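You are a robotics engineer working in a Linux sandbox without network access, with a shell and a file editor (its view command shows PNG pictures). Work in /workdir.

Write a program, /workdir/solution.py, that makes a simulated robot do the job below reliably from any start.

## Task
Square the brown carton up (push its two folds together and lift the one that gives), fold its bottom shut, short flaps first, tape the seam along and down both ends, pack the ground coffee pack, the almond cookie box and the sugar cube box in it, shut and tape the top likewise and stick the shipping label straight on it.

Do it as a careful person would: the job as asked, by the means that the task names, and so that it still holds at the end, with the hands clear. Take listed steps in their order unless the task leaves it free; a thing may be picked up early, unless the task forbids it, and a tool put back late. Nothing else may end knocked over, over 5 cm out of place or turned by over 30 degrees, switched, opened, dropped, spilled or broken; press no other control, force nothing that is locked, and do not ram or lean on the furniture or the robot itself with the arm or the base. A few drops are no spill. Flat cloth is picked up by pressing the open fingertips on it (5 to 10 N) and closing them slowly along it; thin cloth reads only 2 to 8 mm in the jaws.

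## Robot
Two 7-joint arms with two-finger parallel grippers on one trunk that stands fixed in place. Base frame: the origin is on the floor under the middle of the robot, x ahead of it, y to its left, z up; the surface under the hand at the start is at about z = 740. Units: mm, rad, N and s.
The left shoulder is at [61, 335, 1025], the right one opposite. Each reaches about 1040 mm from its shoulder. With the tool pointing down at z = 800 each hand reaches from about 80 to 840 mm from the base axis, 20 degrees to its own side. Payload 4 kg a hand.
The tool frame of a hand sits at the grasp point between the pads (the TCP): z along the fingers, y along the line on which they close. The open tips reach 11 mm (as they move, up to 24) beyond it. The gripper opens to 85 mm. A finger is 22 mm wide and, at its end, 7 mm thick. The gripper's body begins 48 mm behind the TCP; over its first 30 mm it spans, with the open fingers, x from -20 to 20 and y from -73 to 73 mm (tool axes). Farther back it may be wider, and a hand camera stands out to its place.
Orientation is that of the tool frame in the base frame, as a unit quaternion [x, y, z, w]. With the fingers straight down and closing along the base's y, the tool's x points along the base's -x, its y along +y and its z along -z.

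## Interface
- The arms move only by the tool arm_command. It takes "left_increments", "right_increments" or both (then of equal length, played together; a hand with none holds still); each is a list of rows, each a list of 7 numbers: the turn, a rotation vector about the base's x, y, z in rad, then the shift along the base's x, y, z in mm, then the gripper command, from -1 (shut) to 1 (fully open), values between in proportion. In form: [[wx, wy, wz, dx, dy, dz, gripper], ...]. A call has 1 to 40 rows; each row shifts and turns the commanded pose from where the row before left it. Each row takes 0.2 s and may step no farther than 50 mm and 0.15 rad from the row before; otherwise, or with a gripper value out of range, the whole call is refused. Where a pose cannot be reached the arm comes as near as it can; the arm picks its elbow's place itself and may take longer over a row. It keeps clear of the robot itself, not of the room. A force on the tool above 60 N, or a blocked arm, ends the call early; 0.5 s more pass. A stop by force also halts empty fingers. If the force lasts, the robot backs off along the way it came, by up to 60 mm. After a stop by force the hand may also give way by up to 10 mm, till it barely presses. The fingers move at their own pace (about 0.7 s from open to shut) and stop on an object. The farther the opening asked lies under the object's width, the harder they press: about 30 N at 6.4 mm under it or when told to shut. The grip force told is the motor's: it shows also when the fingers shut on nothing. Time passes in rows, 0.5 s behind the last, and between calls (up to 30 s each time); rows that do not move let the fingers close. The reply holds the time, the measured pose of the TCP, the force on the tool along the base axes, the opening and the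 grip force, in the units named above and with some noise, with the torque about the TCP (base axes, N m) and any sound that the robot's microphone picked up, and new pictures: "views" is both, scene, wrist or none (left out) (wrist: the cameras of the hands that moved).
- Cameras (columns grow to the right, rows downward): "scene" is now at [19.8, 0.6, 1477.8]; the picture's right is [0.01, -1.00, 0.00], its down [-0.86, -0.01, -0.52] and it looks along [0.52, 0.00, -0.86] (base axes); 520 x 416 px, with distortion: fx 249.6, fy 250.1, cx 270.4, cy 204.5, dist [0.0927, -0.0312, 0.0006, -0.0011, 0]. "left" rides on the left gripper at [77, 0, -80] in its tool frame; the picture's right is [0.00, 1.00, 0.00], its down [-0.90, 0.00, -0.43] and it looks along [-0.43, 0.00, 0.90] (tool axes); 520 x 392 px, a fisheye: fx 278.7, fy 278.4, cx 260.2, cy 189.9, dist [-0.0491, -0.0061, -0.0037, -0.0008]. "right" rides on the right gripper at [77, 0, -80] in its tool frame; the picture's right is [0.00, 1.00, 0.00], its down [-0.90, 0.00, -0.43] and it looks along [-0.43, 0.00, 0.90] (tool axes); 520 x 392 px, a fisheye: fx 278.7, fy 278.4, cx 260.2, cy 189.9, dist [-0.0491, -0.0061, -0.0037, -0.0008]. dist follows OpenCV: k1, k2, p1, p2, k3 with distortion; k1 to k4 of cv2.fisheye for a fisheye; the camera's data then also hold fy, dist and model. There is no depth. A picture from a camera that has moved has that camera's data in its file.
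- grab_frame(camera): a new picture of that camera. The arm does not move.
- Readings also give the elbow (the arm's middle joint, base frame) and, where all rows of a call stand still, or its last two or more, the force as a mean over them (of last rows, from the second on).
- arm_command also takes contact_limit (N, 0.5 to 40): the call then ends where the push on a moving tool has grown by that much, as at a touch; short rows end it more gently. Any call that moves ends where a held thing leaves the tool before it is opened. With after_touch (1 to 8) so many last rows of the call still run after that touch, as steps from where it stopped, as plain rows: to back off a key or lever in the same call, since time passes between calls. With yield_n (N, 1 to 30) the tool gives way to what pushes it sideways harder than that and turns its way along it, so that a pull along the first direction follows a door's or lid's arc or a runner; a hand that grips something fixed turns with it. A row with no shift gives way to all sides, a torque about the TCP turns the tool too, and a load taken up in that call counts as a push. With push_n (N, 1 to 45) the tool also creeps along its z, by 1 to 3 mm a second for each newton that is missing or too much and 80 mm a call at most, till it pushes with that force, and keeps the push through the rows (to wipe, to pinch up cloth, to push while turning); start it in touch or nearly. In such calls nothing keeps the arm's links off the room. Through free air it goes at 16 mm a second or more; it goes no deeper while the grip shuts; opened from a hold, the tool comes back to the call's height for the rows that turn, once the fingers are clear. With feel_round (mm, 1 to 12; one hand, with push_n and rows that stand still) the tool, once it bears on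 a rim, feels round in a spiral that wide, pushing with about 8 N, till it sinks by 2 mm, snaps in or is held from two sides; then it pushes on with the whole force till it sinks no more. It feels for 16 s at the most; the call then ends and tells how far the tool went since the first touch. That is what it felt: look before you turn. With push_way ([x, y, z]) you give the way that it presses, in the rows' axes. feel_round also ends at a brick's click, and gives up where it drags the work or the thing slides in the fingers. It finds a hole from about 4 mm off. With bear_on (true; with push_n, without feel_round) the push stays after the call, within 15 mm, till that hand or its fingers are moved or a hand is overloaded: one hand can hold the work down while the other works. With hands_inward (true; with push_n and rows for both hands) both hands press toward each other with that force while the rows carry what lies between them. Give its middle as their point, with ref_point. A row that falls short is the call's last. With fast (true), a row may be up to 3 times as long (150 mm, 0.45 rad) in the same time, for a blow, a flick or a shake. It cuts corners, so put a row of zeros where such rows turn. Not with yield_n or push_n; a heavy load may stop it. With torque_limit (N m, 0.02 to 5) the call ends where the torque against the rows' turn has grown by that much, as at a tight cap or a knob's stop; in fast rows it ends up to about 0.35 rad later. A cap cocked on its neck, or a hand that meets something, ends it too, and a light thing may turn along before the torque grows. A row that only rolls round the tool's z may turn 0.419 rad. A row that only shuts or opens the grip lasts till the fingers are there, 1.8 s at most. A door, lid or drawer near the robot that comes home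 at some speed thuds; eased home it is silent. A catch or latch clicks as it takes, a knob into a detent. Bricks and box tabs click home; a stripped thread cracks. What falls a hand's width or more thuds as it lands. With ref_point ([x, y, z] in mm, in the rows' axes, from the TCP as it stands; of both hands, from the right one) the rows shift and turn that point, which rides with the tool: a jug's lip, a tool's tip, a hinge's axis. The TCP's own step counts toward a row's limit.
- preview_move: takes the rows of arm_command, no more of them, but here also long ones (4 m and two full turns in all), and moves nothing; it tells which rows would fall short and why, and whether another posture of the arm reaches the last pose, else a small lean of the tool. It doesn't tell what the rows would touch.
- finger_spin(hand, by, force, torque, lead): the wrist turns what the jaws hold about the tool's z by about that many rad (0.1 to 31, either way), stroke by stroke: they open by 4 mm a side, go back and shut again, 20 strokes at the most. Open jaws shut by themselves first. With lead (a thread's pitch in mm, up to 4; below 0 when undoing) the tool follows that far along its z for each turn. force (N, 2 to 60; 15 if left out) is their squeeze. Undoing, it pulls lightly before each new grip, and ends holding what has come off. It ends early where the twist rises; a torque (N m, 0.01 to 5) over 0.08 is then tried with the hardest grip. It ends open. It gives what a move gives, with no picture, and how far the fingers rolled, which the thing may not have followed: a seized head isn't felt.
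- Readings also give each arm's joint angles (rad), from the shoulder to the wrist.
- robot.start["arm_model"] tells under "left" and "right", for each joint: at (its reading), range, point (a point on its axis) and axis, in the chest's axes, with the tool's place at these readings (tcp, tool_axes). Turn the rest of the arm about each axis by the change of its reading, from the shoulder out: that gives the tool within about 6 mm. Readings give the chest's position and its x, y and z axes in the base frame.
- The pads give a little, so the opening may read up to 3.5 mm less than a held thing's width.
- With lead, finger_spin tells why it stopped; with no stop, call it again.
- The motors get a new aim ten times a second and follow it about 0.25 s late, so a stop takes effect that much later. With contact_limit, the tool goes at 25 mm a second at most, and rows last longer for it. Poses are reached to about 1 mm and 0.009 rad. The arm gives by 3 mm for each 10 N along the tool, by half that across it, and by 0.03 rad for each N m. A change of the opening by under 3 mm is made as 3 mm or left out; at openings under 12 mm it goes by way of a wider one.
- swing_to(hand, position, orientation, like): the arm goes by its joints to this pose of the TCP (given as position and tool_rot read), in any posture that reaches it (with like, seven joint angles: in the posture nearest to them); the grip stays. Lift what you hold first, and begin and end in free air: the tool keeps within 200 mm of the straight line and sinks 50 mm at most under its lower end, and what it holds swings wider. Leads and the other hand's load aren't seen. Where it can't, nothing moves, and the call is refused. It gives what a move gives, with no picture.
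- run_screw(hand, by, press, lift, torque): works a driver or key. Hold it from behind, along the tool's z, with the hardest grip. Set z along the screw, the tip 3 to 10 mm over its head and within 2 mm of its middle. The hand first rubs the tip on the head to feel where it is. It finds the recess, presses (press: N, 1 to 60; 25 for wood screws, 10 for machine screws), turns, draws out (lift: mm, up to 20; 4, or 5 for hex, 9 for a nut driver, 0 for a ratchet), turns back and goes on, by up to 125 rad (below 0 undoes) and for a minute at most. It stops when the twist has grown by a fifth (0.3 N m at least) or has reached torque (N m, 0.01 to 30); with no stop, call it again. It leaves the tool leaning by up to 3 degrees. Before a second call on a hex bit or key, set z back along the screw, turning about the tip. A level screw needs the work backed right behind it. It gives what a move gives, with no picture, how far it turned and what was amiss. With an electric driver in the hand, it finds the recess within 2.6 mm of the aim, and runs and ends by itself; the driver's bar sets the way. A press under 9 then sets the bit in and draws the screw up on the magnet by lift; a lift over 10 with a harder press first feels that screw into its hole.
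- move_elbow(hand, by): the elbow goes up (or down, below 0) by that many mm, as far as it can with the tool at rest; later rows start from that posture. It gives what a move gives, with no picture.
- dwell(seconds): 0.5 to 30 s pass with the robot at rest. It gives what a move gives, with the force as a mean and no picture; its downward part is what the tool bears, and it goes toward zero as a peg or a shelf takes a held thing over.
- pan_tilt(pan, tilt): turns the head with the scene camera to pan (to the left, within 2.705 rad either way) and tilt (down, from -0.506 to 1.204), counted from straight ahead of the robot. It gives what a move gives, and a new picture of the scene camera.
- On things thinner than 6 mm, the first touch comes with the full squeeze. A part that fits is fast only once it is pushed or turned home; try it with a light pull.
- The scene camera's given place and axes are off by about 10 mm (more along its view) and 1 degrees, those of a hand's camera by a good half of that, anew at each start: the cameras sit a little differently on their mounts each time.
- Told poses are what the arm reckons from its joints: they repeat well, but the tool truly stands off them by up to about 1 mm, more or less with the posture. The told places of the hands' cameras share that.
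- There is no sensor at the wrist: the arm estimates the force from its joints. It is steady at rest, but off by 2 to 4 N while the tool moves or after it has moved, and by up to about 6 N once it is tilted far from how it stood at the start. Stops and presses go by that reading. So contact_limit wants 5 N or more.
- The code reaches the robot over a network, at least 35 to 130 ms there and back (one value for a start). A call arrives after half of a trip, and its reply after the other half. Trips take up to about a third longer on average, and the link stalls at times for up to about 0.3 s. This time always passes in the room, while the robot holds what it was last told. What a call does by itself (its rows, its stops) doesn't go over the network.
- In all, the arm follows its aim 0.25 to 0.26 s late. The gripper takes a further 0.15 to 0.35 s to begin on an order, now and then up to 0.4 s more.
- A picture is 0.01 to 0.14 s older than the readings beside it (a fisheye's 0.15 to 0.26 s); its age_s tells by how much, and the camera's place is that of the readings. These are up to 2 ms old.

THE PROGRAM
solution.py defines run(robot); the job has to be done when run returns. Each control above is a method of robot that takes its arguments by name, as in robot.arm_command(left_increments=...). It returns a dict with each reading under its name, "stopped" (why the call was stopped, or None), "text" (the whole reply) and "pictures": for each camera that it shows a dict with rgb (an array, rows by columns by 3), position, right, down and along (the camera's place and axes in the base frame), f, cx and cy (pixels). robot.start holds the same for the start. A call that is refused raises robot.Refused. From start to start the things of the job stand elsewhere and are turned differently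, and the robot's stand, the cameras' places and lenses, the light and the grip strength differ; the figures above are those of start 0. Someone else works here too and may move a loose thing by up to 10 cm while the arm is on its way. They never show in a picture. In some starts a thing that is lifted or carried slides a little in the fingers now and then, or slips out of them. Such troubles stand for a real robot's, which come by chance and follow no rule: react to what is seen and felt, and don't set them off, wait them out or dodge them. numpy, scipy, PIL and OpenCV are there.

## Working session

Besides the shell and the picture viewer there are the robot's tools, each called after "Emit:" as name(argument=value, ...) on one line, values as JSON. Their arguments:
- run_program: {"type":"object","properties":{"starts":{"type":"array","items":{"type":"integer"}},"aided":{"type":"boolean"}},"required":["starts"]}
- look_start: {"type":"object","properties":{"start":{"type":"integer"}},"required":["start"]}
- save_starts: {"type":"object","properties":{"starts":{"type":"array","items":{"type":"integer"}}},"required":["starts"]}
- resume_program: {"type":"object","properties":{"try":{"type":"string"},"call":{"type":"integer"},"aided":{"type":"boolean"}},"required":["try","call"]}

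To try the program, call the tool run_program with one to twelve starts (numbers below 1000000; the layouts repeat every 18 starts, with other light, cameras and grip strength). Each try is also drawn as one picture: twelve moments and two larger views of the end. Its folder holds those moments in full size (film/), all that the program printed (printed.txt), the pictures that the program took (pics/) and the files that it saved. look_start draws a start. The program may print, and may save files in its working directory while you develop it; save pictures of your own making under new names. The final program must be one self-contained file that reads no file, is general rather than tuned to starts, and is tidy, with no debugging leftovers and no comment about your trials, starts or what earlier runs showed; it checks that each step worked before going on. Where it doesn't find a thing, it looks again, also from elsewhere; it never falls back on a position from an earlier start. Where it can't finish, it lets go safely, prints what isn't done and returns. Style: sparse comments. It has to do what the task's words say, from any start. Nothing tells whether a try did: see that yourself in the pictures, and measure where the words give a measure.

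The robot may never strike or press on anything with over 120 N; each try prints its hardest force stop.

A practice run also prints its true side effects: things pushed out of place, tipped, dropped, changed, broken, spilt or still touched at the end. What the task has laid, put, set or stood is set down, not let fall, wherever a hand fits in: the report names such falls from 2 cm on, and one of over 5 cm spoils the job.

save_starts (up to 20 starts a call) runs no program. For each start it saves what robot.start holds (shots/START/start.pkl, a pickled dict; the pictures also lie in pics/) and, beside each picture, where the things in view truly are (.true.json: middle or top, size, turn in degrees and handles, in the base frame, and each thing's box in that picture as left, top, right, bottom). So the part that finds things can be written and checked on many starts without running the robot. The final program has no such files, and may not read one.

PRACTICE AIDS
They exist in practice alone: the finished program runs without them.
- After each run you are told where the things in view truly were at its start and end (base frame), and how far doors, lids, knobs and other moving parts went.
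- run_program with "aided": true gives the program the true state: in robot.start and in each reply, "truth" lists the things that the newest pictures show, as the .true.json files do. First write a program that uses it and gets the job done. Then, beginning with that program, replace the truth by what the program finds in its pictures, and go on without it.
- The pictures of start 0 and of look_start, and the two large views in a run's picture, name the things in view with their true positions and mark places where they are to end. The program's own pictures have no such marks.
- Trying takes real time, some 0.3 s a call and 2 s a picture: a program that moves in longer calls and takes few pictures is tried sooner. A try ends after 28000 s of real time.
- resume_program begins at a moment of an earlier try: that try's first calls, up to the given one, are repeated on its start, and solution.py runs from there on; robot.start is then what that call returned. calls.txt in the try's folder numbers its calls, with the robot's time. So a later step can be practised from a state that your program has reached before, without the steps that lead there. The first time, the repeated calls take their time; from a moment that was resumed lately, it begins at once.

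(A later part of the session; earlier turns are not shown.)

```bash
cd /workdir; cat dev/e1.py; cat dev/cam.py dev/kin.py; cat dv.py; cat tools_view.py
```

```text
def v_hand(b, robot):
    b.play({"left": [(vec(450, 120, 950), DOWN)], "right": [(vec(450, -330, 1000), tool(-Z, Y))]}, step=50)
    p, R = view_pose(vec(450, -150, 1050), vec(450, 120, 1050), Z)
    b.go("right", p, R, settle=3); show(b, "view")
    for x, g in ((-X, 85), (-X, 55), (-X, 0), (-Y, 0), (X, 85)):
        b.go("left", None, tool(-Z, x), g, turn=0.4, settle=5, views="wrist"); show(b, "g%d" % g)
        b.look("right")
    b.play({"left": [(vec(450, 100, 950),)], "right": [(vec(450, -250, 950), tool(-Z, X))]}, settle=1)
    r = robot.preview_move(right_increments=[[0, 0, 0, 0, 10, 0, 1]] * 35)
    log(r["text"])
    r = robot.preview_move(left_increments=[[0, 0, 0, 0, -10, 0, 1]] * 35)
    log(r["text"])
    r = robot.preview_move(left_increments=[[0, 0, 0, -15, 0, 0, 1]] * 30)
    log(r["text"])
    b.go("right", vec(450, 50, 950), step=15, settle=2); show(b, "close")


def gun_pose(roller, u, th):
    t = math.radians(th)
    xg, yg = -Z * math.cos(t) + u * math.sin(t), -u * math.cos(t) - Z * math.sin(t)
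    return roller - 186 * xg + 33 * yg, tool(-np.cross(xg, yg), xg)


def v_gun(b, robot, on_carton):
    home(b)
    G = rot(Z, 3)
    g = vec(461, -443, 769) + G @ vec(-45, -17, 0)
    R = tool(-Z, G[:, 0])
    b.play({"right": [(g + Z * 100, R, 50), (g + Z * 3,)]}, settle=3, views="wrist"); show(b, "at gun")
    b.go("right", g=0, settle=5, views="wrist"); show(b, "gripped")
    b.go("right", g + Z * 150, step=20, settle=4, views="wrist"); show(b, "lifted")
    log(truth(b.last).get("red tape gun"))
    u = -X
    z0 = 751 if on_carton else 740
    r0 = vec(500, -200, z0 + 12.5) if on_carton else vec(600, -120, z0 + 12.5)
    if on_carton:
        lp = (vec(400, -100, 772 + 30), tool(-Z - 0.5 * Y, -Y), 60)
    else:
        lp = view_pose(vec(560, 70, 880), vec(570, -120, 780), Z)
        r0 = vec(620, -120, z0 + 12.5)
    b.play({"right": [(vec(480, -380, 1050),), gun_pose(r0 + Z * 110, u, -10)], "left": [(None,), (vec(480, 50, 950), lp[1], 60 if on_carton else 85)]}); show(b, "up")
    b.play({"right": [gun_pose(r0 + Z * 15, u, -10)], "left": [lp]}, settle=3, views="both"); show(b, "over")
    b.look("right"); b.look("left")
    if on_carton:
        b.go("left", b.p["left"] - Z * 50, step=5, contact_limit=12); show(b, "hold")
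        b.go("left", b.p["left"] - Z * 3)
    b.go("right", b.p["right"] - Z * 30, step=3, contact_limit=6); show(b, "touch")
    b.go("right", b.p["right"] - Z * 2, settle=3); show(b, "press")
    b.look("left")
    for k in range(2):
        b.go("right", b.p["right"] + u * 40 - Z * 1.5, step=8, settle=2); show(b, "lay")
    b.look("left"); b.look("scene")
    p = b.p["right"] - gun_pose(vec(0, 0, 0), u, -10)[0]
    b.play({"right": [gun_pose(p + Z * 20 + u * 25, u, -10)]}, step=6, settle=3); show(b, "raised")
    b.look("left")
    for th in (15, 35, 50, 65):
        t = math.radians(th)
        b.play({"right": [gun_pose(p + Z * (20 + max(0, th - 35) * 1.2) + u * (25 + (th + 10) * 0.6), u, th)]}, step=15, settle=3); show(b, "tilt %d" % th)
        b.look("left")
    b.go("right", b.p["right"] + u * 30 + Z * 20, step=6, settle=3); show(b, "pull")
    b.look("left"); b.look("scene"); b.look("right")


def v_label(b, robot):
    home(b)
    c = vec(545, 132, 815)
    f = rot(Z, 12)[:, 0]
    d = rot(Z, -72) @ f
    R = tool(d, np.cross(Z, d))
    t = c - f * 39
    eye = view_pose(vec(520, -60, 900), c, Z)
    b.play({"left": [(t - d * 100 + Z * 130, tool(-Z + d, R[:, 0]), 30), (t - d * 100 + Z * 50, R), (t - d * 75,)], "right": [(vec(480, -200, 950), tool(-Z, Y)), eye]}, settle=2); show(b, "pre")
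    b.go("left", t - d * 26, step=10, settle=3, views="wrist"); show(b, "at")
    b.look("right")
    b.go("left", g=0, settle=5); show(b, "shut")
    b.look("right")
    b.go("left", b.p["left"] + Z * 15, step=3, settle=2); show(b, "lift")
    b.look("right")
    b.go("left", b.p["left"] + Z * 35, step=5, settle=2, views="wrist"); show(b, "lift")
    b.look("right")
    log(truth(b.last).get("shipping label"))
    tgt = vec(440, -100, 751)
    R2 = rot(np.cross(Z, d), 35) @ R
    eye = view_pose(vec(560, -230, 900), tgt + f * 30, Z + X)
    b.play({"left": [(tgt + Z * 120, R), at(R2, (0, 0, 24), tgt + Z * 60)], "right": [(vec(480, -250, 950), tool(-Z, Y)), eye]}, settle=2); show(b, "carry")
    b.look("right")
    for z in (35, 10):
        b.play({"left": [at(R2, (0, 0, 24), tgt + Z * z - f * (35 - z) * 0.3)]}, step=5, settle=2); show(b, "down")
        b.look("right")
    b.go("left", g=20, settle=4); show(b, "open")
    b.look("right")
    b.go("left", b.p["left"] - d * 25, step=5, settle=2); show(b, "back")
    b.look("right")
    b.go("left", b.p["left"] - d * 25 + Z * 50, step=10, settle=2, views="wrist"); show(b, "away")
    b.look("right")
    log(truth(b.last).get("shipping label"))


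def clamp_pose(h, c, roll, inc, gap, w=60):
    s = 1 if h == "left" else -1
    i = math.radians(inc)
    R = rot(Y, roll) @ tool(-s * Y * math.cos(i) - Z * math.sin(i), Z - s * Y)
    return at(R, (11, 0, tip(w)), c + s * Y * (72 + gap), w)


def v_carton(b, robot, over, mode):
    T = truth(robot.start)
    c = vec(*T["brown carton"]["centre"]); c[2] = 740
    u = rot(Z, T["brown carton"]["yaw"])[:, 0]
    hh = np.cross(Z, u)
    R = tool(-Z, u)
    b.play({"left": [(None, tool(-Z, -Y), 50), (None, R)], "right": [(None, tool(-Z, Y), 50), (None, tool(-Z, X)), (None, R)]}, turn=0.4)
    pl, pr = c - u * 118 + Z * 22.5, c + u * 257 + Z * 22.5
    b.play({"left": [(pl + Z * 80,), (pl,)], "right": [(pr + Z * 80,), (pr,)]}, step=50, settle=2)
    show(b, "down")
    piv = c + u * 100 + Z * 3
    def arc(a, r, piv, u):
        a = math.radians(a)
        return at(tool(-Z, u), (11, 0, 21), piv - u * r * math.cos(a) + Z * r * math.sin(a))
    b.play({"left": [(pl + u * 10,)] + [arc(a, 196, piv, u) for a in (3, 6, 10, 15, 20, 25, 30, 35, 40, 45, 50)], "right": [(pr - u * 8,)]}, step=10, settle=2); show(b, "opened")
    peek(b)
    piv2, u2 = vec(450, -50, 743), -Y
    b.play({"left": [arc(50, 196, piv2, u2)], "right": [at(tool(-Z, u2), (-11, 0, 21), piv2 + u2 * 138 - Z * 1.5)]}, step=10, settle=1); show(b, "moved")
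    peek(b)
    b.play({"left": [arc(55, 196, piv2, u2)], "right": [(b.p["right"] + u2 * 30,)]}, step=10)
    b.play({"right": [(b.p["right"] + u2 * 80 + Z * 200,)]}, step=50); show(b, "right off")
    b.play({"left": [arc(a, 197, piv2, u2) for a in range(60, over + 1, 5)]}, step=18, settle=2); show(b, "over")
    peek(b)
    b.play({"left": [arc(a, 197, piv2, u2) for a in range(over, 89, -5)] + [arc(90, 215, piv2, u2)]}, step=18, settle=2); show(b, "back")
    T = peek(b)
    cc = vec(450, -120, 842)
    if "back wall" in T and "brown carton" in T and T["brown carton"]["centre"][2] > 800:
        cc = (vec(*T["back wall"]["centre"]) + T["brown carton"]["centre"]) / 2
    log(cc)
    b.play({"left": [(b.p["left"] + Z * 20 + Y * 100, tool(-Z, -Y)), clamp_pose("left", cc + Z * 60, -45, 25, 60), clamp_pose("left", cc, -45, 25, 25)],
            "right": [(None, tool(-Z, X)), clamp_pose("right", cc + Z * 60, -45, 25, 60), clamp_pose("right", cc, -45, 25, 25)]}, step=50, turn=0.15, settle=1); show(b, "pre clamp")
    peek(b)
    b.play({h: [clamp_pose(h, cc, -45, 25, -4)] for h in HANDS}, step=6, settle=2); show(b, "clamped")
    up = vec(450, -120, 910)
    b.play({h: [clamp_pose(h, up, -45, 25, -4)] + [clamp_pose(h, up, a, 25, -4) for a in range(-39, 46, 6)] for h in HANDS}, step=20, settle=2); show(b, "turned")
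    peek(b)
    cc = vec(450, -120, 861)
    b.play({h: [clamp_pose(h, cc, 45, 25, -4)] for h in HANDS}, step=10, settle=2); show(b, "set")
    b.play({h: [clamp_pose(h, cc, 45, 25, 10)] for h in HANDS}, step=5)
    b.play({h: [clamp_pose(h, cc + Z * 20, 45, 25, 60), (cc + Z * 170 + Y * (200 if h == "left" else -200), tool(-Z, Y * (-1 if h == "left" else 1)), 0)] for h in HANDS}, step=50, turn=0.15, settle=1); show(b, "free")
    T = peek(b)
    log([(n, t["pivot"], t["centre"]) for n, t in T.items() if "flap" in n])
    top = vec(450, -120, 911)
    def flap(out, half, a, r, lift=0):
        a = math.radians(a)
        return top + out * half + (Z * math.cos(a) - out * math.sin(a)) * r + (Z * math.sin(a) + out * math.cos(a)) * lift
    if mode == "both":
        Rs = {"left": tool(-Z + 0.5 * X - 0.25 * Y, X), "right": tool(-Z - 0.5 * X + 0.25 * Y, X)}
        Rs = {"left": tool(-Z + 0.5 * X - 0.25 * Y, -Y), "right": tool(-Z - 0.4 * X + 0.25 * Y, Y)}
        outs = {"left": -X, "right": X}
        b.play({h: [at(Rs[h], (0, 0, 24), flap(outs[h], 100, 0, 110, 30)), at(Rs[h], (0, 0, 24), flap(outs[h], 100, 0, 50, 20))] for h in HANDS}, step=50, turn=0.15); show(b, "pre short")
        for goal in (90, 125):
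            b.play({h: [at(Rs[h], (0, 0, 24), flap(outs[h], 100, a, 50, 8)) for a in range(0 if goal == 90 else 45, goal + 1, 5) if a % 15 == 0 or a == goal] for h in HANDS}, step=14, settle=2); show(b, "short %d" % goal)
            peek(b)
            b.play({h: [at(Rs[h], (0, 0, 24), flap(outs[h], 100, a, 50, 8)) for a in (goal - 25, goal - 50, 30)] for h in HANDS}, step=25, settle=2); show(b, "let")
            peek(b)
    else:
        for out in (X, -X):
            R = tool(-Z, X if out[0] < 0 else -Y) if False else tool(-Z, X)
            b.play({"right": [at(R, (0, 0, 24), flap(out, 100, 0, 100))]}, step=50, turn=0.4, settle=1)
            b.play({"right": [at(R, (0, 0, 24), flap(out, 100, a, 67)) for a in range(0, 61, 10)]}, step=8, settle=2); show(b, "edge")
            peek(b)
            b.play({"right": [at(R, (0, 0, 24), flap(out, 100, a, 55, 8)) for a in (75, 90, 110, 130)]}, step=12, settle=2); show(b, "edge2")
            peek(b)
            b.play({"right": [(b.p["right"] + Z * 140,)]}, step=30, settle=1)
            peek(b)
    b.play({h: [(b.p[h] + Z * 50,), (top + Z * 150 + Y * (150 if h == "left" else -150), tool(-Z, Y * (-1 if h == "left" else 1)))] for h in HANDS}, step=50, turn=0.15)
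    outs = {"left": Y, "right": -Y}
    Rs = {h: tool(-Z - outs[h] * 0.8, -outs[h]) for h in HANDS}
    b.play({h: [at(Rs[h], (0, 0, 20), flap(outs[h], 70, 0, 45, 25), 50)] for h in HANDS}, step=50, turn=0.15); show(b, "pre long")
    for lo, hi in ((0, 30), (45, 90)):
        b.play({h: [at(Rs[h], (0, 0, 20), flap(outs[h], 70, a, 42, 12)) for a in range(lo, hi + 1, 15)] for h in HANDS}, step=8, settle=2); show(b, "long")
        peek(b)
    b.play({h: [(b.p[h] + Z * 60 + outs[h] * 40,)] for h in HANDS}, step=25, settle=2); show(b, "long off")
    peek(b)
    robot.dwell(seconds=3)
    peek(b)


def run(robot):
    b = Bot(robot)
    v = variant(robot)
    [lambda: v_hand(b, robot), lambda: v_gun(b, robot, False), lambda: v_gun(b, robot, True), lambda: v_label(b, robot),
     lambda: v_carton(b, robot, 100, "both"), lambda: v_carton(b, robot, 115, "edge")][v]()


class View:
    """A picture with the camera that took it."""

    def __init__(self, pic):
        self.rgb = np.asarray(pic["rgb"])
        self.eye = vec(*pic["position"])
        self.axes = Rot.from_matrix(np.column_stack([pic["right"], pic["down"], pic["along"]])).as_matrix()
        self.f = vec(pic["f"], pic.get("fy", pic["f"]))
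        self.c = vec(pic["cx"], pic["cy"])
        self.k = np.zeros(5)
        d = np.asarray(pic.get("dist", []), float)
        self.k[:len(d)] = d
        self.fisheye = pic.get("model") == "fisheye"

    def project(self, P):
        q = (np.asarray(P, float) - self.eye) @ self.axes
        x, y, z = q[..., 0], q[..., 1], q[..., 2]
        k = self.k
        if self.fisheye:
            r = np.maximum(np.hypot(x, y), 1e-9)
            t = np.arctan2(r, z)
            s = t * (1 + t**2 * (k[0] + t**2 * (k[1] + t**2 * (k[2] + t**2 * k[3])))) / r
            uv, bad = np.stack([x * s, y * s], -1), t > 1.25
        else:
            x, y = x / np.maximum(z, 1e-6), y / np.maximum(z, 1e-6)
            r = x * x + y * y
            s = 1 + r * (k[0] + r * (k[1] + r * k[4]))
            uv = np.stack([x * s + 2 * k[2] * x * y + k[3] * (r + 2 * x * x),
                           y * s + k[2] * (r + 2 * y * y) + 2 * k[3] * x * y], -1)
            bad = r > 2.6
        return np.where(bad[..., None], -1e4, uv * self.f + self.c)

    def rays(self, uv):
        uv = np.asarray(uv, float)
        K = np.array([[self.f[0], 0, self.c[0]], [0, self.f[1], self.c[1]], [0, 0, 1]])
        pts = uv.reshape(-1, 1, 2)
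        xy = cv2.fisheye.undistortPoints(pts, K, self.k[:4]) if self.fisheye else cv2.undistortPoints(pts, K, self.k)
        d = np.concatenate([xy.reshape(-1, 2), np.ones((len(pts), 1))], 1) @ self.axes.T
        return (d / np.linalg.norm(d, axis=1, keepdims=True)).reshape(uv.shape[:-1] + (3,))

    def at_height(self, uv, z):
        d = self.rays(uv)
        return self.eye + d * ((z - self.eye[2]) / d[..., 2])[..., None]

    def sample(self, P, image=None):
        uv = self.project(P).astype(np.float32)
        return cv2.remap(self.rgb if image is None else image, uv[..., 0], uv[..., 1], cv2.INTER_LINEAR)


class Arm:
    """Kinematics of one arm, in the base frame."""

    def __init__(self, start, hand):
        m = start["arm_model"][hand]
        axes, chest = np.array(start["chest axes"], float).T, vec(*start["chest position"])
        self.at, self.range = vec(*m["at"]), np.array(m["range"])
        self.point = np.array(m["point"]) @ axes.T + chest
        self.axis = np.array(m["axis"]) @ axes.T
        self.axis /= np.linalg.norm(self.axis, axis=1, keepdims=True)
        self.tcp = axes @ m["tcp"] + chest
        self.R = Rot.from_matrix(axes @ np.array(m["tool_axes"]).T).as_matrix()

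    def forward(self, q):
        turns = Rot.from_rotvec(self.axis * (q - self.at)[:, None]).as_matrix()
        R, t, points, axes = np.eye(3), np.zeros(3), [], []
        for i in range(7):
            points.append(R @ self.point[i] + t)
            axes.append(R @ self.axis[i])
            t = t + R @ (self.point[i] - turns[i] @ self.point[i])
            R = R @ turns[i]
        return R @ self.tcp + t, R @ self.R, np.array(points), np.array(axes)

    def inverse(self, p, R, q, rounds=60):
        q = np.array(q, float)
        for _ in range(rounds):
            tcp, Rq, points, axes = self.forward(q)
            e = np.concatenate([(p - tcp) / 300, turn_between(Rq, R)])
            if np.linalg.norm(e) < 1e-3:
                return q, True
            J = np.vstack([np.cross(axes, tcp - points).T / 300, axes.T])
            dq = J.T @ np.linalg.solve(J @ J.T + 1e-3 * np.eye(6), e)
            q = np.clip(q + dq * min(1, 0.3 / np.abs(dq).max()), self.range[:, 0], self.range[:, 1])
        return q, False
import json,glob,os,sys
exec(open('/workdir/dev/base.py').read()); exec(open('/workdir/dev/cam.py').read())
from tools_view import montage
def loadpic(path):
    path=path.replace('.png','')
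    d=json.load(open(path+'.json')); d['rgb']=cv2.imread(path+'.png')[...,::-1].copy(); return d
def load(path): return View(loadpic(path))
def plane(v,o,ex,ey,rx,ry,res=0.25,grid=10):
    a=np.arange(rx[0],rx[1],res); b=np.arange(ry[1],ry[0],-res)
    P=np.asarray(o,float)+a[None,:,None]*np.asarray(ex,float)+b[:,None,None]*np.asarray(ey,float)
    im=v.sample(P)[...,::-1].copy()
    if grid:
        ov=im.copy()
        for g in range(int(np.ceil(rx[0]/grid))*grid,int(rx[1]),grid):
            c=int(round((g-rx[0])/res)); cv2.line(ov,(c,0),(c,im.shape[0]),(255,255,0) if g%(5*grid) else (0,255,0),1)
            if g%(2*grid)==0: cv2.putText(im,str(g),(c+2,12),0,0.4,(0,255,255),1); cv2.putText(ov,str(g),(c+2,12),0,0.4,(0,255,255),1)
        for g in range(int(np.ceil(ry[0]/grid))*grid,int(ry[1]),grid):
            c=int(round((ry[1]-g)/res)); cv2.line(ov,(0,c),(im.shape[1],c),(255,255,0) if g%(5*grid) else (0,255,0),1)
            if g%(2*grid)==0: cv2.putText(im,str(g),(2,c-2),0,0.4,(0,255,255),1); cv2.putText(ov,str(g),(2,c-2),0,0.4,(0,255,255),1)
        im=cv2.addWeighted(im,0.7,ov,0.3,0)
    return im
def save(n,im): cv2.imwrite('/workdir/tmp/'+n+'.png',im)
exec(open('/workdir/dev/kin.py').read())
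import pickle
def start(s): return pickle.load(open(f'/workdir/shots/{s}/start.pkl','rb'))
def things(s):
    T={}
    for c in ('scene','left','right'):
        for t in json.load(open(f'/workdir/shots/{s}/pics/000_{c}.true.json'))['things']: T[t['name']]=t
    return T
def follow(arm,q,poses,verbose=True):
    p,R,_,_=arm.forward(q); allok=True
    for name,p1,R1 in poses:
        a=turn_between(R,R1); n=int(max(np.linalg.norm(p1-p)/30,np.linalg.norm(a)/0.1))+1; ok=True; m=9
        for k in range(1,n+1):
            q,o=arm.inverse(p+(p1-p)*k/n,Rot.from_rotvec(a*k/n).as_matrix()@R,q); ok&=o
        p,R=p1,R1; pts=arm.forward(q)[2]; allok&=ok
        if verbose: print(name.ljust(10),'ok ' if ok else 'BAD',np.round(q,2),'elbow',np.round(pts[3]),'wrist',np.round(pts[5]))
    return q,allok
import sys,cv2,numpy as np,pickle
def montage(ims,cols,scale=1):
    h=max(i.shape[0] for i in ims); w=max(i.shape[1] for i in ims)
    rows=(len(ims)+cols-1)//cols
    M=np.zeros((rows*h,cols*w,3),np.uint8)
    for k,i in enumerate(ims):
        M[(k//cols)*h:(k//cols)*h+i.shape[0],(k%cols)*w:(k%cols)*w+i.shape[1]]=i
    if scale!=1: M=cv2.resize(M,None,fx=scale,fy=scale,interpolation=cv2.INTER_CUBIC if scale>1 else cv2.INTER_AREA)
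    return M
if __name__=='__main__':
    out=sys.argv[1]; cols=int(sys.argv[2]); sc=float(sys.argv[3])
    cv2.imwrite(out,montage([cv2.imread(p) for p in sys.argv[4:]],cols,sc))
```

```bash
cd /workdir; for s in 4 76 94; do echo == $s; cat runs/009_start$s/log.txt | cut -c1-330; done
```

```text
== 4
view t=7.5 |l 449,120,950 F0.7,0.1,0.9 w85 |r 449,-45,1014 F0.5,-0.9,0.8 w85
g85 t=9.3 |l 449,120,950 F0.8,0.1,0.9 w85 |r 449,-45,1014 F0.6,-1.0,1.0 w85
g55 t=11.8 |l 449,120,950 F0.8,0.0,0.8 w55 |r 449,-45,1014 F0.6,-1.0,1.0 w85
g0 t=14.5 |l 449,120,950 F0.8,-0.1,0.8 w0 |r 449,-45,1014 F0.6,-1.0,1.0 w85
g0 t=17.3 |l 449,120,950 F-0.2,0.1,0.0 w0 |r 449,-45,1014 F1.3,-0.7,0.8 w85
g85 t=20.0 |l 449,120,950 F0.7,-0.7,0.4 w85 |r 449,-45,1014 F1.1,-0.5,0.8 w85
right hand would fall short: row 25, 26, 27, 28, 29, 30, 31, 32, 33, 34, 35 (row 25: the arm would meet the other arm; short by 9.0 mm and 0.0 rad; no clear posture reaches the last pose from here; it does with the tool turned by [0.524, 0.0, 0.0] rad about the base axes)
left hand would fall short: row 25, 26, 27, 28, 29, 30, 31, 32, 33, 34, 35 (row 25: the arm would meet the other arm; short by 10.0 mm and 0.0 rad; no clear posture reaches the last pose from here; it does with the tool turned by [0.0, -0.524, 0.0] rad about the base axes)
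every row is in reach
close t=33.0 |l 451,121,949 F1.3,35.1,-3.9 w80 |r 452,-24,949 F0.1,-34.0,3.8 w81
      >> right hand out of reach, approached as far as the arm can: row 18 (row 18: the arm would meet the other arm; short by 15.0 mm and 0.0 rad)
== 76
down t=7.2 |l 380,-1,762 F0.2,-0.4,-0.7 w50 |r 445,-370,763 F0.9,-1.9,0.1 w50
opened t=11.1 |l 388,-32,871 F-3.4,18.4,5.0 w50 |r 446,-372,762 F4.3,-17.7,-3.2 w50
      >> left hand out of reach, approached as far as the arm can: row 17 (row 17: the arm would meet the other arm; short by 6.0 mm and 0.0 rad)
   T  c=405,-134,816 yaw=-80.0 tilt=18 bb=0 bt=0 bw=178 fb=-0 ft=0 lb=0 lt=0 lw=2
moved t=15.6 |l 453,83,922 F-1.9,11.7,14.4 w49 |r 449,-202,762 F0.2,-22.3,1.9 w50
   T  c=453,13,822 yaw=-91.0 tilt=53 bb=-0 bt=-0 bw=126 fb=-0 ft=-0 lb=0 lt=0 lw=54 rb=0 rw=54
right off t=17.8 STOP:stopped in row 3 (left hand): the held thing left the tool; the comman |l 448,67,917 F-0.2,1.1,0.8 w50 |r 448,-257,853 F1.1,-2.9,-1.7 w50
over t=20.8 |l 450,-73,957 F-0.1,-0.7,0.1 w51 |r 448,-256,852 F1.1,-0.5,-0.7 w50
   T  c=453,-33,742 yaw=-89.0 tilt=0 bb=0 bt=-0 bw=156 fb=1 ft=1 lb=0 lt=0 lw=24 rb=0
back t=22.7 |l 450,-39,979 F-0.7,-0.5,0.0 w51 |r 448,-256,852 F1.1,-0.6,-0.4 w50
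   T  c=453,-33,742 yaw=-89.0 tilt=0 bb=0 bt=-0 bw=156 fb=1 ft=1 lb=0 lt=0 lw=24 rb=0
[ 450. -120.  842.]
pre clamp t=31.5 |l 451,-1,840 F2.7,2.3,-2.4 w60 |r 451,-239,841 F1.3,-0.1,0.0 w60
   T  c=453,-33,742 yaw=-89.0 tilt=0 bb=0 bt=-0 bw=156 fb=1 ft=1 lb=0 lt=0 lw=24 rb=0
clamped t=33.6 |l 452,-30,841 F4.3,3.6,-2.5 w60 |r 451,-216,842 F-3.2,-14.7,4.8 w62
turned t=38.4 |l 448,-30,908 F3.4,3.0,-0.5 w60 |r 449,-203,907 F1.1,-0.7,-0.7 w60
   T  c=456,-19,742 yaw=-90.0 tilt=0 bb=0 bt=-0 bw=152 fb=1 ft=-0 lb=0 lt=2 lw=28 rb=0
set t=40.4 |l 449,-31,860 F1.7,2.1,0.0 w60 |r 449,-210,860 F0.3,-0.6,-0.0 w60
free t=44.8 |l 450,80,1031 F-0.3,-0.2,-0.3 w0 |r 449,-319,1031 F0.3,-1.8,0.2 w0
   T  c=456,-19,742 yaw=-90.0 tilt=0 bb=0 bt=-0 bw=152 fb=1 lb=0 lt=2 lw=28 rb=0
[('left bottom flap', [409.0, 21.0, 779.0], [373.0, 21.0, 779.0]), ('left top flap', [503.0, 20.0, 779.0], [538.0, 20.0, 778.0]), ('back bottom flap', [404.0, -142.0, 812.0], [368.0, -141.0, 812.0]), ('back top flap', [505.0, -142.0, 812.0], [541.0, -142.0, 812.0]), ('right bottom flap', [408.0, -181.0, 775.0], [372.0, -181.0, 7
pre short t=48.4 |l 319,-116,981 F1.5,0.8,-1.2 w0 |r 579,-126,983 F0.0,-1.4,1.2 w0
short 90 t=50.8 |l 390,-114,940 F1.4,1.1,-1.7 w0 |r 509,-125,940 F-0.1,-1.2,0.8 w0
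   T  c=456,-19,742 yaw=-90.0 tilt=0 bb=0 bt=-0 bw=152 fb=1 ft=-0 lb=0 lt=2 lw=28 rb=0
let t=52.5 |l 358,-115,979 F0.6,1.1,-1.2 w0 |r 540,-125,980 F-0.3,-1.3,-1.0 w0
   T  c=456,-19,742 yaw=-90.0 tilt=0 bb=0 bt=-0 bw=152 fb=1 ft=-0 lb=0 lt=2 lw=28 rb=0
short 125 t=54.9 |l 385,-114,910 F0.7,0.6,-1.0 w0 |r 513,-126,910 F0.5,-0.6,0.7 w0
   T  c=456,-19,742 yaw=-90.0 tilt=0 bb=0 bt=-0 bw=152 fb=1 ft=-0 lb=0 lt=2 lw=28 rb=0
let t=56.8 |l 358,-116,979 F0.7,1.0,-1.7 w0 |r 541,-126,980 F0.2,-2.4,-0.1 w0
   T  c=456,-19,742 yaw=-90.0 tilt=0 bb=0 bt=-0 bw=152 fb=1 ft=-0 lb=0 lt=2 lw=28 rb=0
pre long t=61.8 |l 450,-13,972 F2.6,0.4,-1.0 w50 |r 449,-228,971 F1.3,-1.1,-0.4 w50
long t=64.0 |l 449,-48,968 F1.8,0.3,0.1 w50 |r 450,-192,969 F-1.1,-1.8,-0.4 w50
   T  c=456,-19,742 yaw=-90.0 tilt=0 bb=0 bt=-0 bw=152 fb=1 ft=-0 lb=0 lt=2 lw=28 rb=0
long t=66.7 |l 450,-80,939 F2.8,0.3,-0.9 w50 |r 450,-160,939 F0.4,-1.7,1.3 w50
   T  c=456,-19,742 yaw=-90.0 tilt=0 bb=0 bt=-0 bw=152 fb=1 ft=-0 lb=0 lt=2 lw=28 rb=0
long off t=68.3 |l 450,-40,999 F1.8,1.1,-1.0 w50 |r 450,-200,999 F-0.5,-1.3,-0.1 w50
   T  c=456,-19,742 yaw=-90.0 tilt=0 bb=0 bt=-0 bw=152 fb=1 ft=-0 lb=0 lt=2 lw=28 rb=0
   T  c=456,-19,742 yaw=-90.0 tilt=0 bb=0 bt=-0 bw=152 fb=1 ft=-0 lb=0 lt=2 lw=28 rb=0
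== 94
down t=7.2 |l 380,-1,763 F0.3,-0.8,1.0 w50 |r 446,-371,762 F0.7,-0.6,1.4 w50
opened t=13.8 |l 384,-17,830 F-0.4,11.1,0.0 w50 |r 445,-368,763 F0.8,-10.2,-1.7 w50
      >> left hand out of reach, approached as far as the arm can: row 12 (row 12: the arm would meet the other arm; short by 9.0 mm and 0.0 rad)
   T  c=403,-124,788 yaw=-80.0 tilt=11 bb=0 bt=0 bw=178 fb=0 ft=0 lb=0 lt=0 lw=2
moved t=20.3 |l 451,82,915 F0.4,1.6,-0.2 w50 |r 449,-194,762 F0.5,-4.4,-1.7 w50
   T  c=450,15,830 yaw=-90.0 tilt=57 bb=-0 bt=0 bw=124 fb=-0 ft=-0 lb=0 lt=0 lw=56 rb=1 rw=56
right off t=23.5 |l 450,72,924 F2.4,-0.1,0.1 w50 |r 449,-304,963 F-1.0,0.4,-1.0 w50
over t=26.9 |l 450,-122,942 F1.2,1.9,0.8 w50 |r 449,-304,962 F-0.9,0.4,-0.6 w50
   T  c=451,-13,758 yaw=-93.0 tilt=9 bb=-0 bt=0 bw=161 fb=0 ft=0 lb=0 lt=0 lw=19 rb=1
back t=29.5 |l 450,-39,979 F0.2,-0.1,-0.3 w50 |r 449,-304,963 F-0.9,0.4,-0.6 w50
   T  c=451,-13,758 yaw=-93.0 tilt=9 bb=-0 bt=0 bw=161 fb=0 ft=0 lb=0 lt=0 lw=19 rb=1
[ 450. -120.  842.]
pre clamp t=39.9 |l 451,-1,841 F2.1,-1.6,1.0 w60 |r 451,-238,840 F1.6,-1.8,1.8 w60
   T  c=451,-13,758 yaw=-93.0 tilt=9 bb=-0 bt=0 bw=161 fb=0 ft=0 lb=0 lt=0 lw=19 rb=1
clamped t=42.1 |l 452,-31,841 F1.3,-0.5,-0.0 w60 |r 451,-210,841 F1.3,-2.4,0.4 w60
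turned t=47.0 |l 449,-30,908 F1.9,-0.2,-1.1 w60 |r 449,-210,908 F0.3,-1.9,-0.1 w60
   T  c=451,-13,758 yaw=-93.0 tilt=9 bb=-0 bt=0 bw=161 fb=0 ft=0 lb=0 lt=0 lw=19 rb=1
set t=49.1 |l 448,-30,860 F0.9,-0.4,-0.9 w60 |r 448,-210,860 F1.5,-1.8,2.2 w60
free t=53.6 |l 449,79,1031 F0.4,0.4,0.1 w0 |r 449,-320,1030 F0.2,-0.7,-0.3 w0
   T  c=451,-13,758 yaw=-93.0 tilt=9 bb=-0 bt=0 bw=161 fb=0 ft=0 lb=0 lt=0 lw=19
[('left bottom flap', [406.0, 19.0, 789.0], [370.0, 21.0, 789.0]), ('left top flap', [499.0, 15.0, 789.0], [535.0, 13.0, 789.0]), ('front bottom flap', [400.0, -10.0, 758.0], [365.0, -9.0, 758.0]), ('front top flap', [502.0, -15.0, 758.0], [537.0, -17.0, 758.0]), ('back top flap', [495.0, -154.0, 784.0], [531.0, -155.0, 784.0]),
edge t=61.4 |l 449,79,1031 F0.9,0.4,0.3 w0 |r 492,-121,969 F0.6,-0.8,1.7 w0
   T  c=451,-13,758 yaw=-93.0 tilt=9 bb=-0 bt=0 bw=161 fb=0 ft=0 lb=0 lt=0 lw=19 rb=1
edge2 t=64.2 |l 449,79,1031 F0.9,0.4,0.2 w0 |r 503,-120,905 F-1.4,-0.6,1.2 w0
   T  c=451,-13,758 yaw=-93.0 tilt=9 bb=-0 bt=0 bw=161 fb=0 ft=0 lb=0 lt=0 lw=19 rb=1
   T  c=451,-13,758 yaw=-93.0 tilt=9 bb=-0 bt=0 bw=161 fb=0 ft=0 lb=0 lt=0 lw=19 rb=1
edge t=72.4 |l 449,79,1031 F0.7,0.4,-0.0 w0 |r 408,-119,969 F-0.2,-0.8,2.8 w0
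   T  c=451,-13,758 yaw=-93.0 tilt=9 bb=-0 bt=0 bw=161 fb=0 ft=0 lb=0 lt=0 lw=19 rb=1
edge2 t=75.2 |l 449,79,1031 F0.9,0.4,0.0 w0 |r 397,-120,906 F0.3,-0.2,0.9 w0
   T  c=451,-13,758 yaw=-93.0 tilt=9 bb=-0 bt=0 bw=161 fb=0 ft=0 lb=0 lt=0 lw=19 rb=1
   T  c=451,-13,758 yaw=-93.0 tilt=9 bb=-0 bt=0 bw=161 fb=0 ft=0 lb=0 lt=0 lw=19 rb=1
pre long t=82.5 |l 449,-12,972 F1.9,1.1,1.2 w50 |r 450,-227,971 F0.7,-1.7,1.0 w50
long t=84.8 |l 451,-48,969 F0.7,1.1,0.2 w50 |r 450,-193,969 F1.2,-2.8,1.0 w50
   T  c=451,-13,758 yaw=-93.0 tilt=9 bb=-0 bt=0 bw=161 fb=0 ft=0 lb=0 lt=0 lw=19 rb=1
long t=87.6 |l 450,-80,938 F1.5,0.1,2.1 w50 |r 450,-160,938 F1.7,-0.6,1.8 w50
   T  c=451,-13,758 yaw=-93.0 tilt=9 bb=-0 bt=0 bw=161 fb=0 ft=0 lb=0 lt=0 lw=19 rb=1
long off t=89.4 |l 450,-40,998 F1.5,-1.6,0.9 w50 |r 450,-200,999 F-0.1,0.1,0.1 w50
   T  c=451,-13,758 yaw=-93.0 tilt=9 bb=-0 bt=0 bw=161 fb=0 ft=0 lb=0 lt=0 lw=19 rb=1
   T  c=451,-13,758 yaw=-93.0 tilt=9 bb=-0 bt=0 bw=161 fb=0 ft=0 lb=0 lt=0 lw=19 rb=1
```

View /workdir/runs/009_start76/film.png

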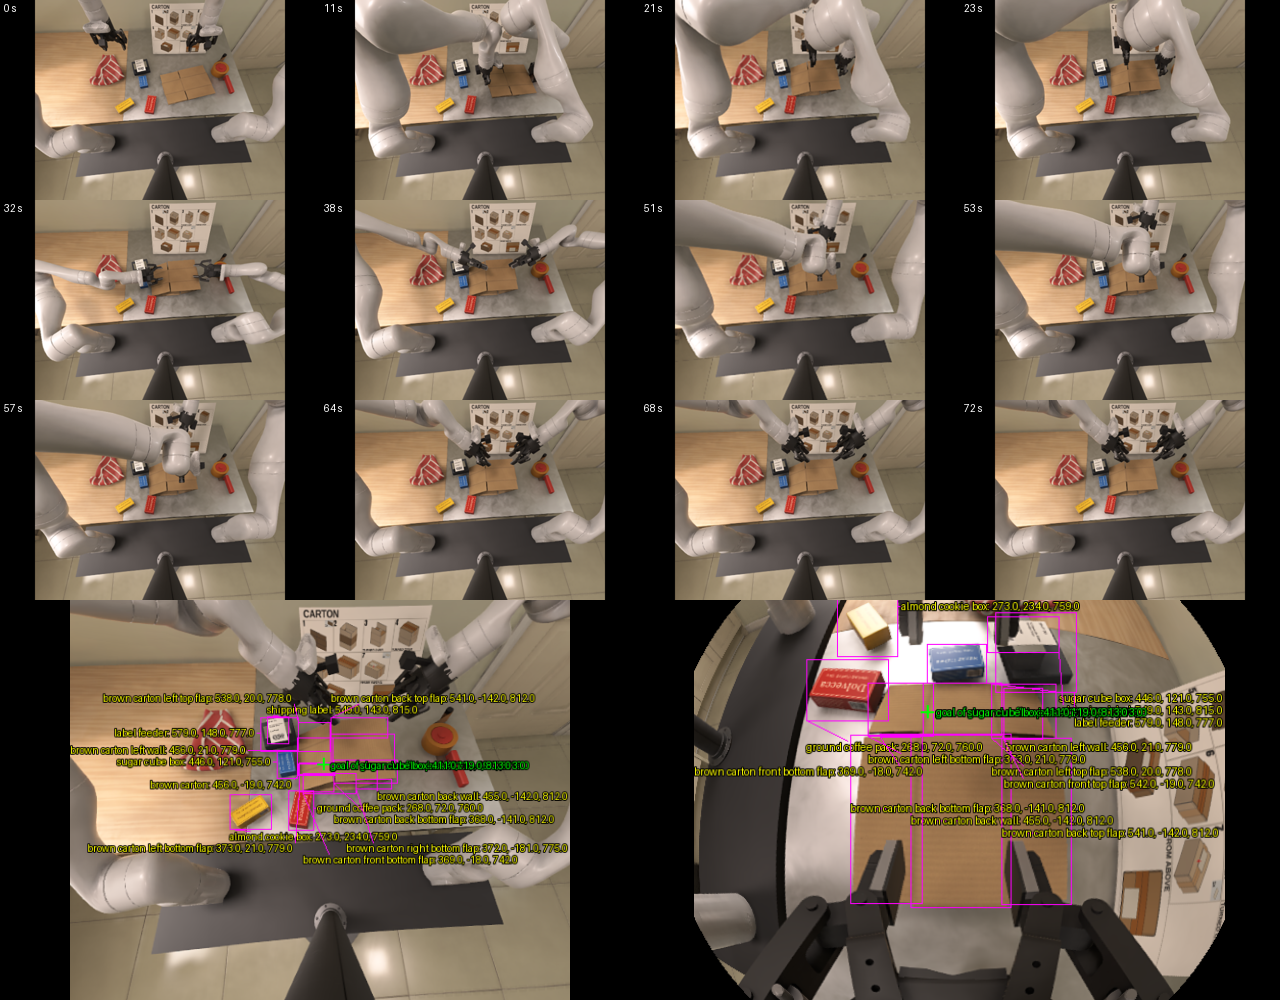

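```bash
cd /workdir; for s in 22 40 58; do echo == $s; cat runs/009_start$s/log.txt | cut -c1-300; done; head -20 runs/009_start76/calls.txt | cut -c1-200
```

```text
== 22
at gun t=7.5 |l 450,180,1000 F1.7,0.5,1.2 w85 |r 417,-463,772 F0.6,-0.4,1.3 w50
gripped t=10.0 |l 450,180,1000 F1.7,0.6,1.2 w85 |r 417,-463,773 F0.6,-0.3,2.0 w22
lifted t=13.1 |l 450,180,1000 F1.6,0.4,0.8 w85 |r 417,-462,918 F0.1,1.6,-3.3 w22
{'name': 'red tape gun', 'centre': [464.0, -442.0, 888.0], 'size': [307.0, 125.0, 58.0], 'yaw': 3.0, 'tilt': 36, 'foot_top_z': [773.0, 1004.0], 'handles': [[390.0, -464.0, 944.0]]}
up t=18.7 |l 481,50,951 F-2.7,2.8,-1.1 w85 |r 621,-121,1051 F0.6,0.1,-1.3 w22
over t=20.3 STOP:stopped in row 5 (left hand): the force on the tool passed its limit a |l 540,10,858 F-0.4,0.6,0.9 w85 |r 620,-120,982 F1.6,2.5,-1.5 w22
      >> stops so far: 1, the hardest at 77 N
touch t=23.3 |l 540,9,860 F-2.0,0.9,2.2 w85 |r 620,-120,952 F0.0,1.0,0.0 w22
      >> stops so far: 1, the hardest at 77 N
press t=24.8 |l 540,9,861 F-1.8,0.9,2.0 w85 |r 620,-120,950 F0.4,0.9,-0.3 w22
      >> stops so far: 1, the hardest at 77 N
lay t=27.2 |l 540,9,860 F-1.7,0.8,2.0 w85 |r 580,-120,949 F1.6,0.2,-3.8 w22
      >> stops so far: 1, the hardest at 77 N
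lay t=29.4 |l 540,9,861 F-1.8,0.9,1.9 w85 |r 540,-120,948 F1.3,0.9,-2.0 w22
      >> stops so far: 1, the hardest at 77 N
raised t=32.2 |l 540,9,861 F-1.8,1.0,1.9 w85 |r 515,-120,968 F2.6,1.3,-2.6 w22
      >> stops so far: 1, the hardest at 77 N
tilt 15 t=34.6 |l 540,9,861 F-1.8,0.9,1.8 w85 |r 580,-120,950 F-0.2,2.1,-0.3 w22
      >> stops so far: 1, the hardest at 77 N
tilt 35 t=36.8 |l 540,9,860 F-1.7,0.9,1.9 w85 |r 622,-120,912 F-0.2,2.2,-1.8 w22
      >> stops so far: 1, the hardest at 77 N
tilt 50 t=38.8 |l 540,9,860 F-1.8,0.8,1.9 w85 |r 642,-120,891 F-1.8,1.4,-0.2 w22
      >> stops so far: 1, the hardest at 77 N
tilt 65 t=40.6 |l 540,9,861 F-1.8,1.0,1.9 w85 |r 652,-121,864 F0.2,2.0,-1.7 w22
      >> stops so far: 1, the hardest at 77 N
pull t=43.4 |l 540,9,861 F-1.8,0.9,2.0 w85 |r 623,-120,884 F1.6,3.8,-1.6 w22
      >> stops so far: 1, the hardest at 77 N
== 40
at gun t=7.6 |l 450,180,1000 F-0.8,-0.0,-0.3 w85 |r 417,-462,773 F0.2,-0.7,-0.3 w50
gripped t=10.0 |l 450,180,1000 F-0.6,-0.1,-0.5 w85 |r 417,-462,773 F0.3,-0.7,0.3 w22
lifted t=13.0 |l 450,180,1000 F-0.7,-0.3,-0.4 w85 |r 416,-462,918 F0.1,0.0,-4.1 w22
{'name': 'red tape gun', 'centre': [462.0, -442.0, 909.0], 'size': [307.0, 125.0, 58.0], 'yaw': 3.0, 'tilt': 7, 'foot_top_z': [860.0, 959.0], 'handles': [[371.0, -465.0, 922.0]]}
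up t=18.6 |l 480,52,950 F-0.2,0.5,0.9 w60 |r 501,-200,1063 F0.5,-1.5,-2.4 w22
over t=21.0 |l 400,-100,802 F0.0,0.7,1.1 w60 |r 501,-200,968 F-0.2,-2.0,-2.4 w22
hold t=23.7 STOP:stopped in row 9 (left hand): the force on the tool changed by as much |l 401,-100,772 F-0.5,0.5,4.4 w60 |r 501,-200,968 F0.0,-1.8,-1.8 w22
touch t=26.2 STOP:stopped in row 6 (right hand): the force on the tool changed by as muc |l 401,-100,772 F-0.4,0.2,3.4 w60 |r 501,-200,958 F0.6,-1.8,-0.1 w22
press t=27.7 |l 401,-100,772 F-0.3,0.3,3.1 w60 |r 501,-200,957 F0.4,-2.7,5.6 w22
lay t=30.0 |l 401,-100,772 F-0.2,0.2,3.0 w60 |r 460,-199,957 F1.3,-2.7,5.9 w22
lay t=32.2 |l 401,-100,772 F-0.1,0.2,2.9 w60 |r 421,-199,957 F1.9,-1.0,8.4 w22
raised t=35.6 |l 401,-100,772 F-0.2,0.2,3.2 w60 |r 395,-200,972 F0.0,-2.3,-2.9 w22
tilt 15 t=37.9 |l 401,-100,772 F-0.2,0.3,3.3 w60 |r 461,-200,959 F0.1,-1.7,-1.9 w22
tilt 35 t=40.1 |l 401,-100,772 F-0.1,0.5,3.3 w60 |r 503,-199,921 F0.4,-1.8,-1.8 w22
tilt 50 t=41.8 |l 401,-100,772 F0.0,0.4,3.1 w60 |r 523,-199,900 F0.4,-2.7,-1.7 w22
tilt 65 t=43.7 |l 401,-100,772 F0.0,0.3,3.1 w60 |r 534,-200,873 F-0.1,-1.6,-1.7 w22
pull t=46.5 |l 401,-100,772 F0.1,0.2,3.2 w60 |r 504,-199,893 F1.2,-1.4,-2.1 w22
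== 58
pre t=11.3 |l 469,189,813 F-2.8,-3.0,0.2 w30 |r 530,22,824 F-0.7,1.0,-4.5 w85
at t=13.6 |l 494,146,815 F-4.0,-3.1,0.4 w30 |r 530,22,825 F-0.7,1.0,-4.6 w85
shut t=16.1 |l 494,146,815 F-4.1,-3.0,0.6 w0 |r 530,22,825 F-0.7,1.0,-4.6 w85
lift t=18.2 |l 494,146,830 F-1.8,-3.1,0.5 w0 |r 530,22,825 F-0.7,1.0,-4.6 w85
lift t=20.7 |l 494,146,865 F-1.4,-3.5,-0.3 w0 |r 530,22,825 F-0.7,1.0,-4.6 w85
{'name': 'shipping label', 'centre': [544.0, 132.0, 858.0], 'size': [58.0, 100.0, 0.0], 'yaw': -78.0, 'tilt': 12, 'foot_top_z': [850.0, 866.0]}
carry t=26.5 |l 429,-82,826 F-1.7,-3.5,1.1 w0 |r 494,-191,819 F0.4,-0.0,-3.2 w85
down t=28.8 |l 430,-83,800 F-1.1,-2.3,0.8 w0 |r 494,-191,819 F0.2,-0.1,-3.1 w85
down t=31.1 |l 423,-85,775 F-2.0,-3.1,0.6 w0 |r 494,-191,819 F0.2,-0.1,-3.1 w85
open t=33.3 |l 424,-86,775 F-1.5,-3.0,3.0 w20 |r 494,-191,819 F0.2,-0.1,-3.1 w85
back t=35.4 |l 411,-63,774 F-0.4,-3.3,4.3 w20 |r 494,-191,819 F0.2,-0.1,-3.1 w85
away t=37.7 |l 398,-42,824 F-1.3,-2.1,-0.8 w20 |r 494,-191,819 F0.2,-0.1,-3.1 w85
{'name': 'shipping label', 'centre': [439.0, -42.0, 786.0], 'size': [58.0, 100.0, 0.0], 'yaw': -76.0, 'tilt': 40, 'foot_top_z': [749.0, 824.0]}
1 4.4 s arm_command
2 7.2 s arm_command
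3 11.1 s arm_command
4 11.2 s grab_frame
5 15.6 s arm_command
6 15.7 s grab_frame
7 16.9 s arm_command
8 17.8 s arm_command
9 20.8 s arm_command
10 20.9 s grab_frame
11 22.7 s arm_command
12 22.8 s grab_frame
13 31.5 s arm_command
14 31.6 s grab_frame
15 33.6 s arm_command
16 38.4 s arm_command
17 38.4 s grab_frame
18 40.4 s arm_command
19 41.6 s arm_command
20 44.8 s arm_command
```

```bash
cd /workdir; ls runs/009_start22/pics/*.png runs/009_start40/pics/*.png runs/009_start58/pics/*.png | xargs -n1 basename | tr '\n' ' '; python tools_view.py tmp/a.png 3 1 $(ls runs/009_start22/pics/*right.png | sed -n 2,4p) $(ls runs/009_start40/pics/*right.png | sed -n 2,4p)
```

```text
000_left.png 000_right.png 000_scene.png 003_right.png 005_right.png 006_right.png 010_left.png 010_right.png 010_scene.png 011_right.png 012_left.png 015_left.png 019_left.png 020_scene.png 022_left.png 024_left.png 027_left.png 029_left.png 032_left.png 034_left.png 035_scene.png 036_right.png 000_left.png 000_right.png 000_scene.png 003_right.png 005_right.png 006_right.png 010_left.png 010_right.png 010_scene.png 011_right.png 012_left.png 018_left.png 022_left.png 023_scene.png 025_left.png 028_left.png 030_left.png 032_left.png 035_left.png 037_left.png 038_scene.png 039_right.png 000_left.png 000_right.png 000_scene.png 005_left.png 006_right.png 008_right.png 011_right.png 012_left.png 013_right.png 016_right.png 018_right.png 020_right.png 023_right.png 025_right.png 026_left.png 027_right.png 
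```

View /workdir/tmp/a.png

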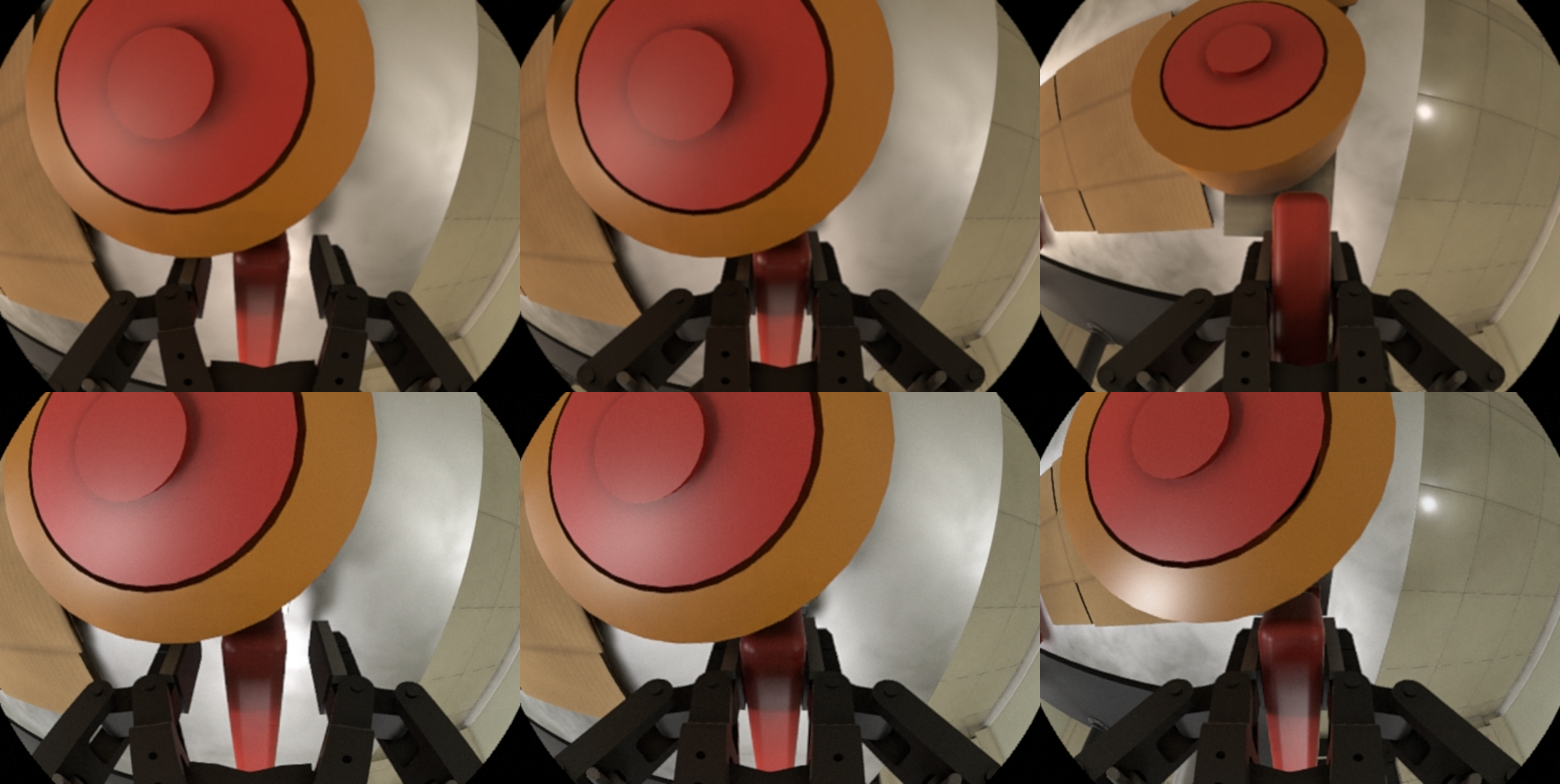

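```bash
cd /workdir; d=runs/009_start40/pics; python tools_view.py tmp/a.png 3 1 $d/018_left.png $d/022_left.png $d/028_left.png $d/037_left.png $d/038_scene.png $d/039_right.png;  d=runs/009_start58/pics; python tools_view.py tmp/b.png 3 1 $d/008_right.png $d/013_right.png $d/016_right.png $d/020_right.png $d/025_right.png $d/027_right.png
```

```text
(no output)
```

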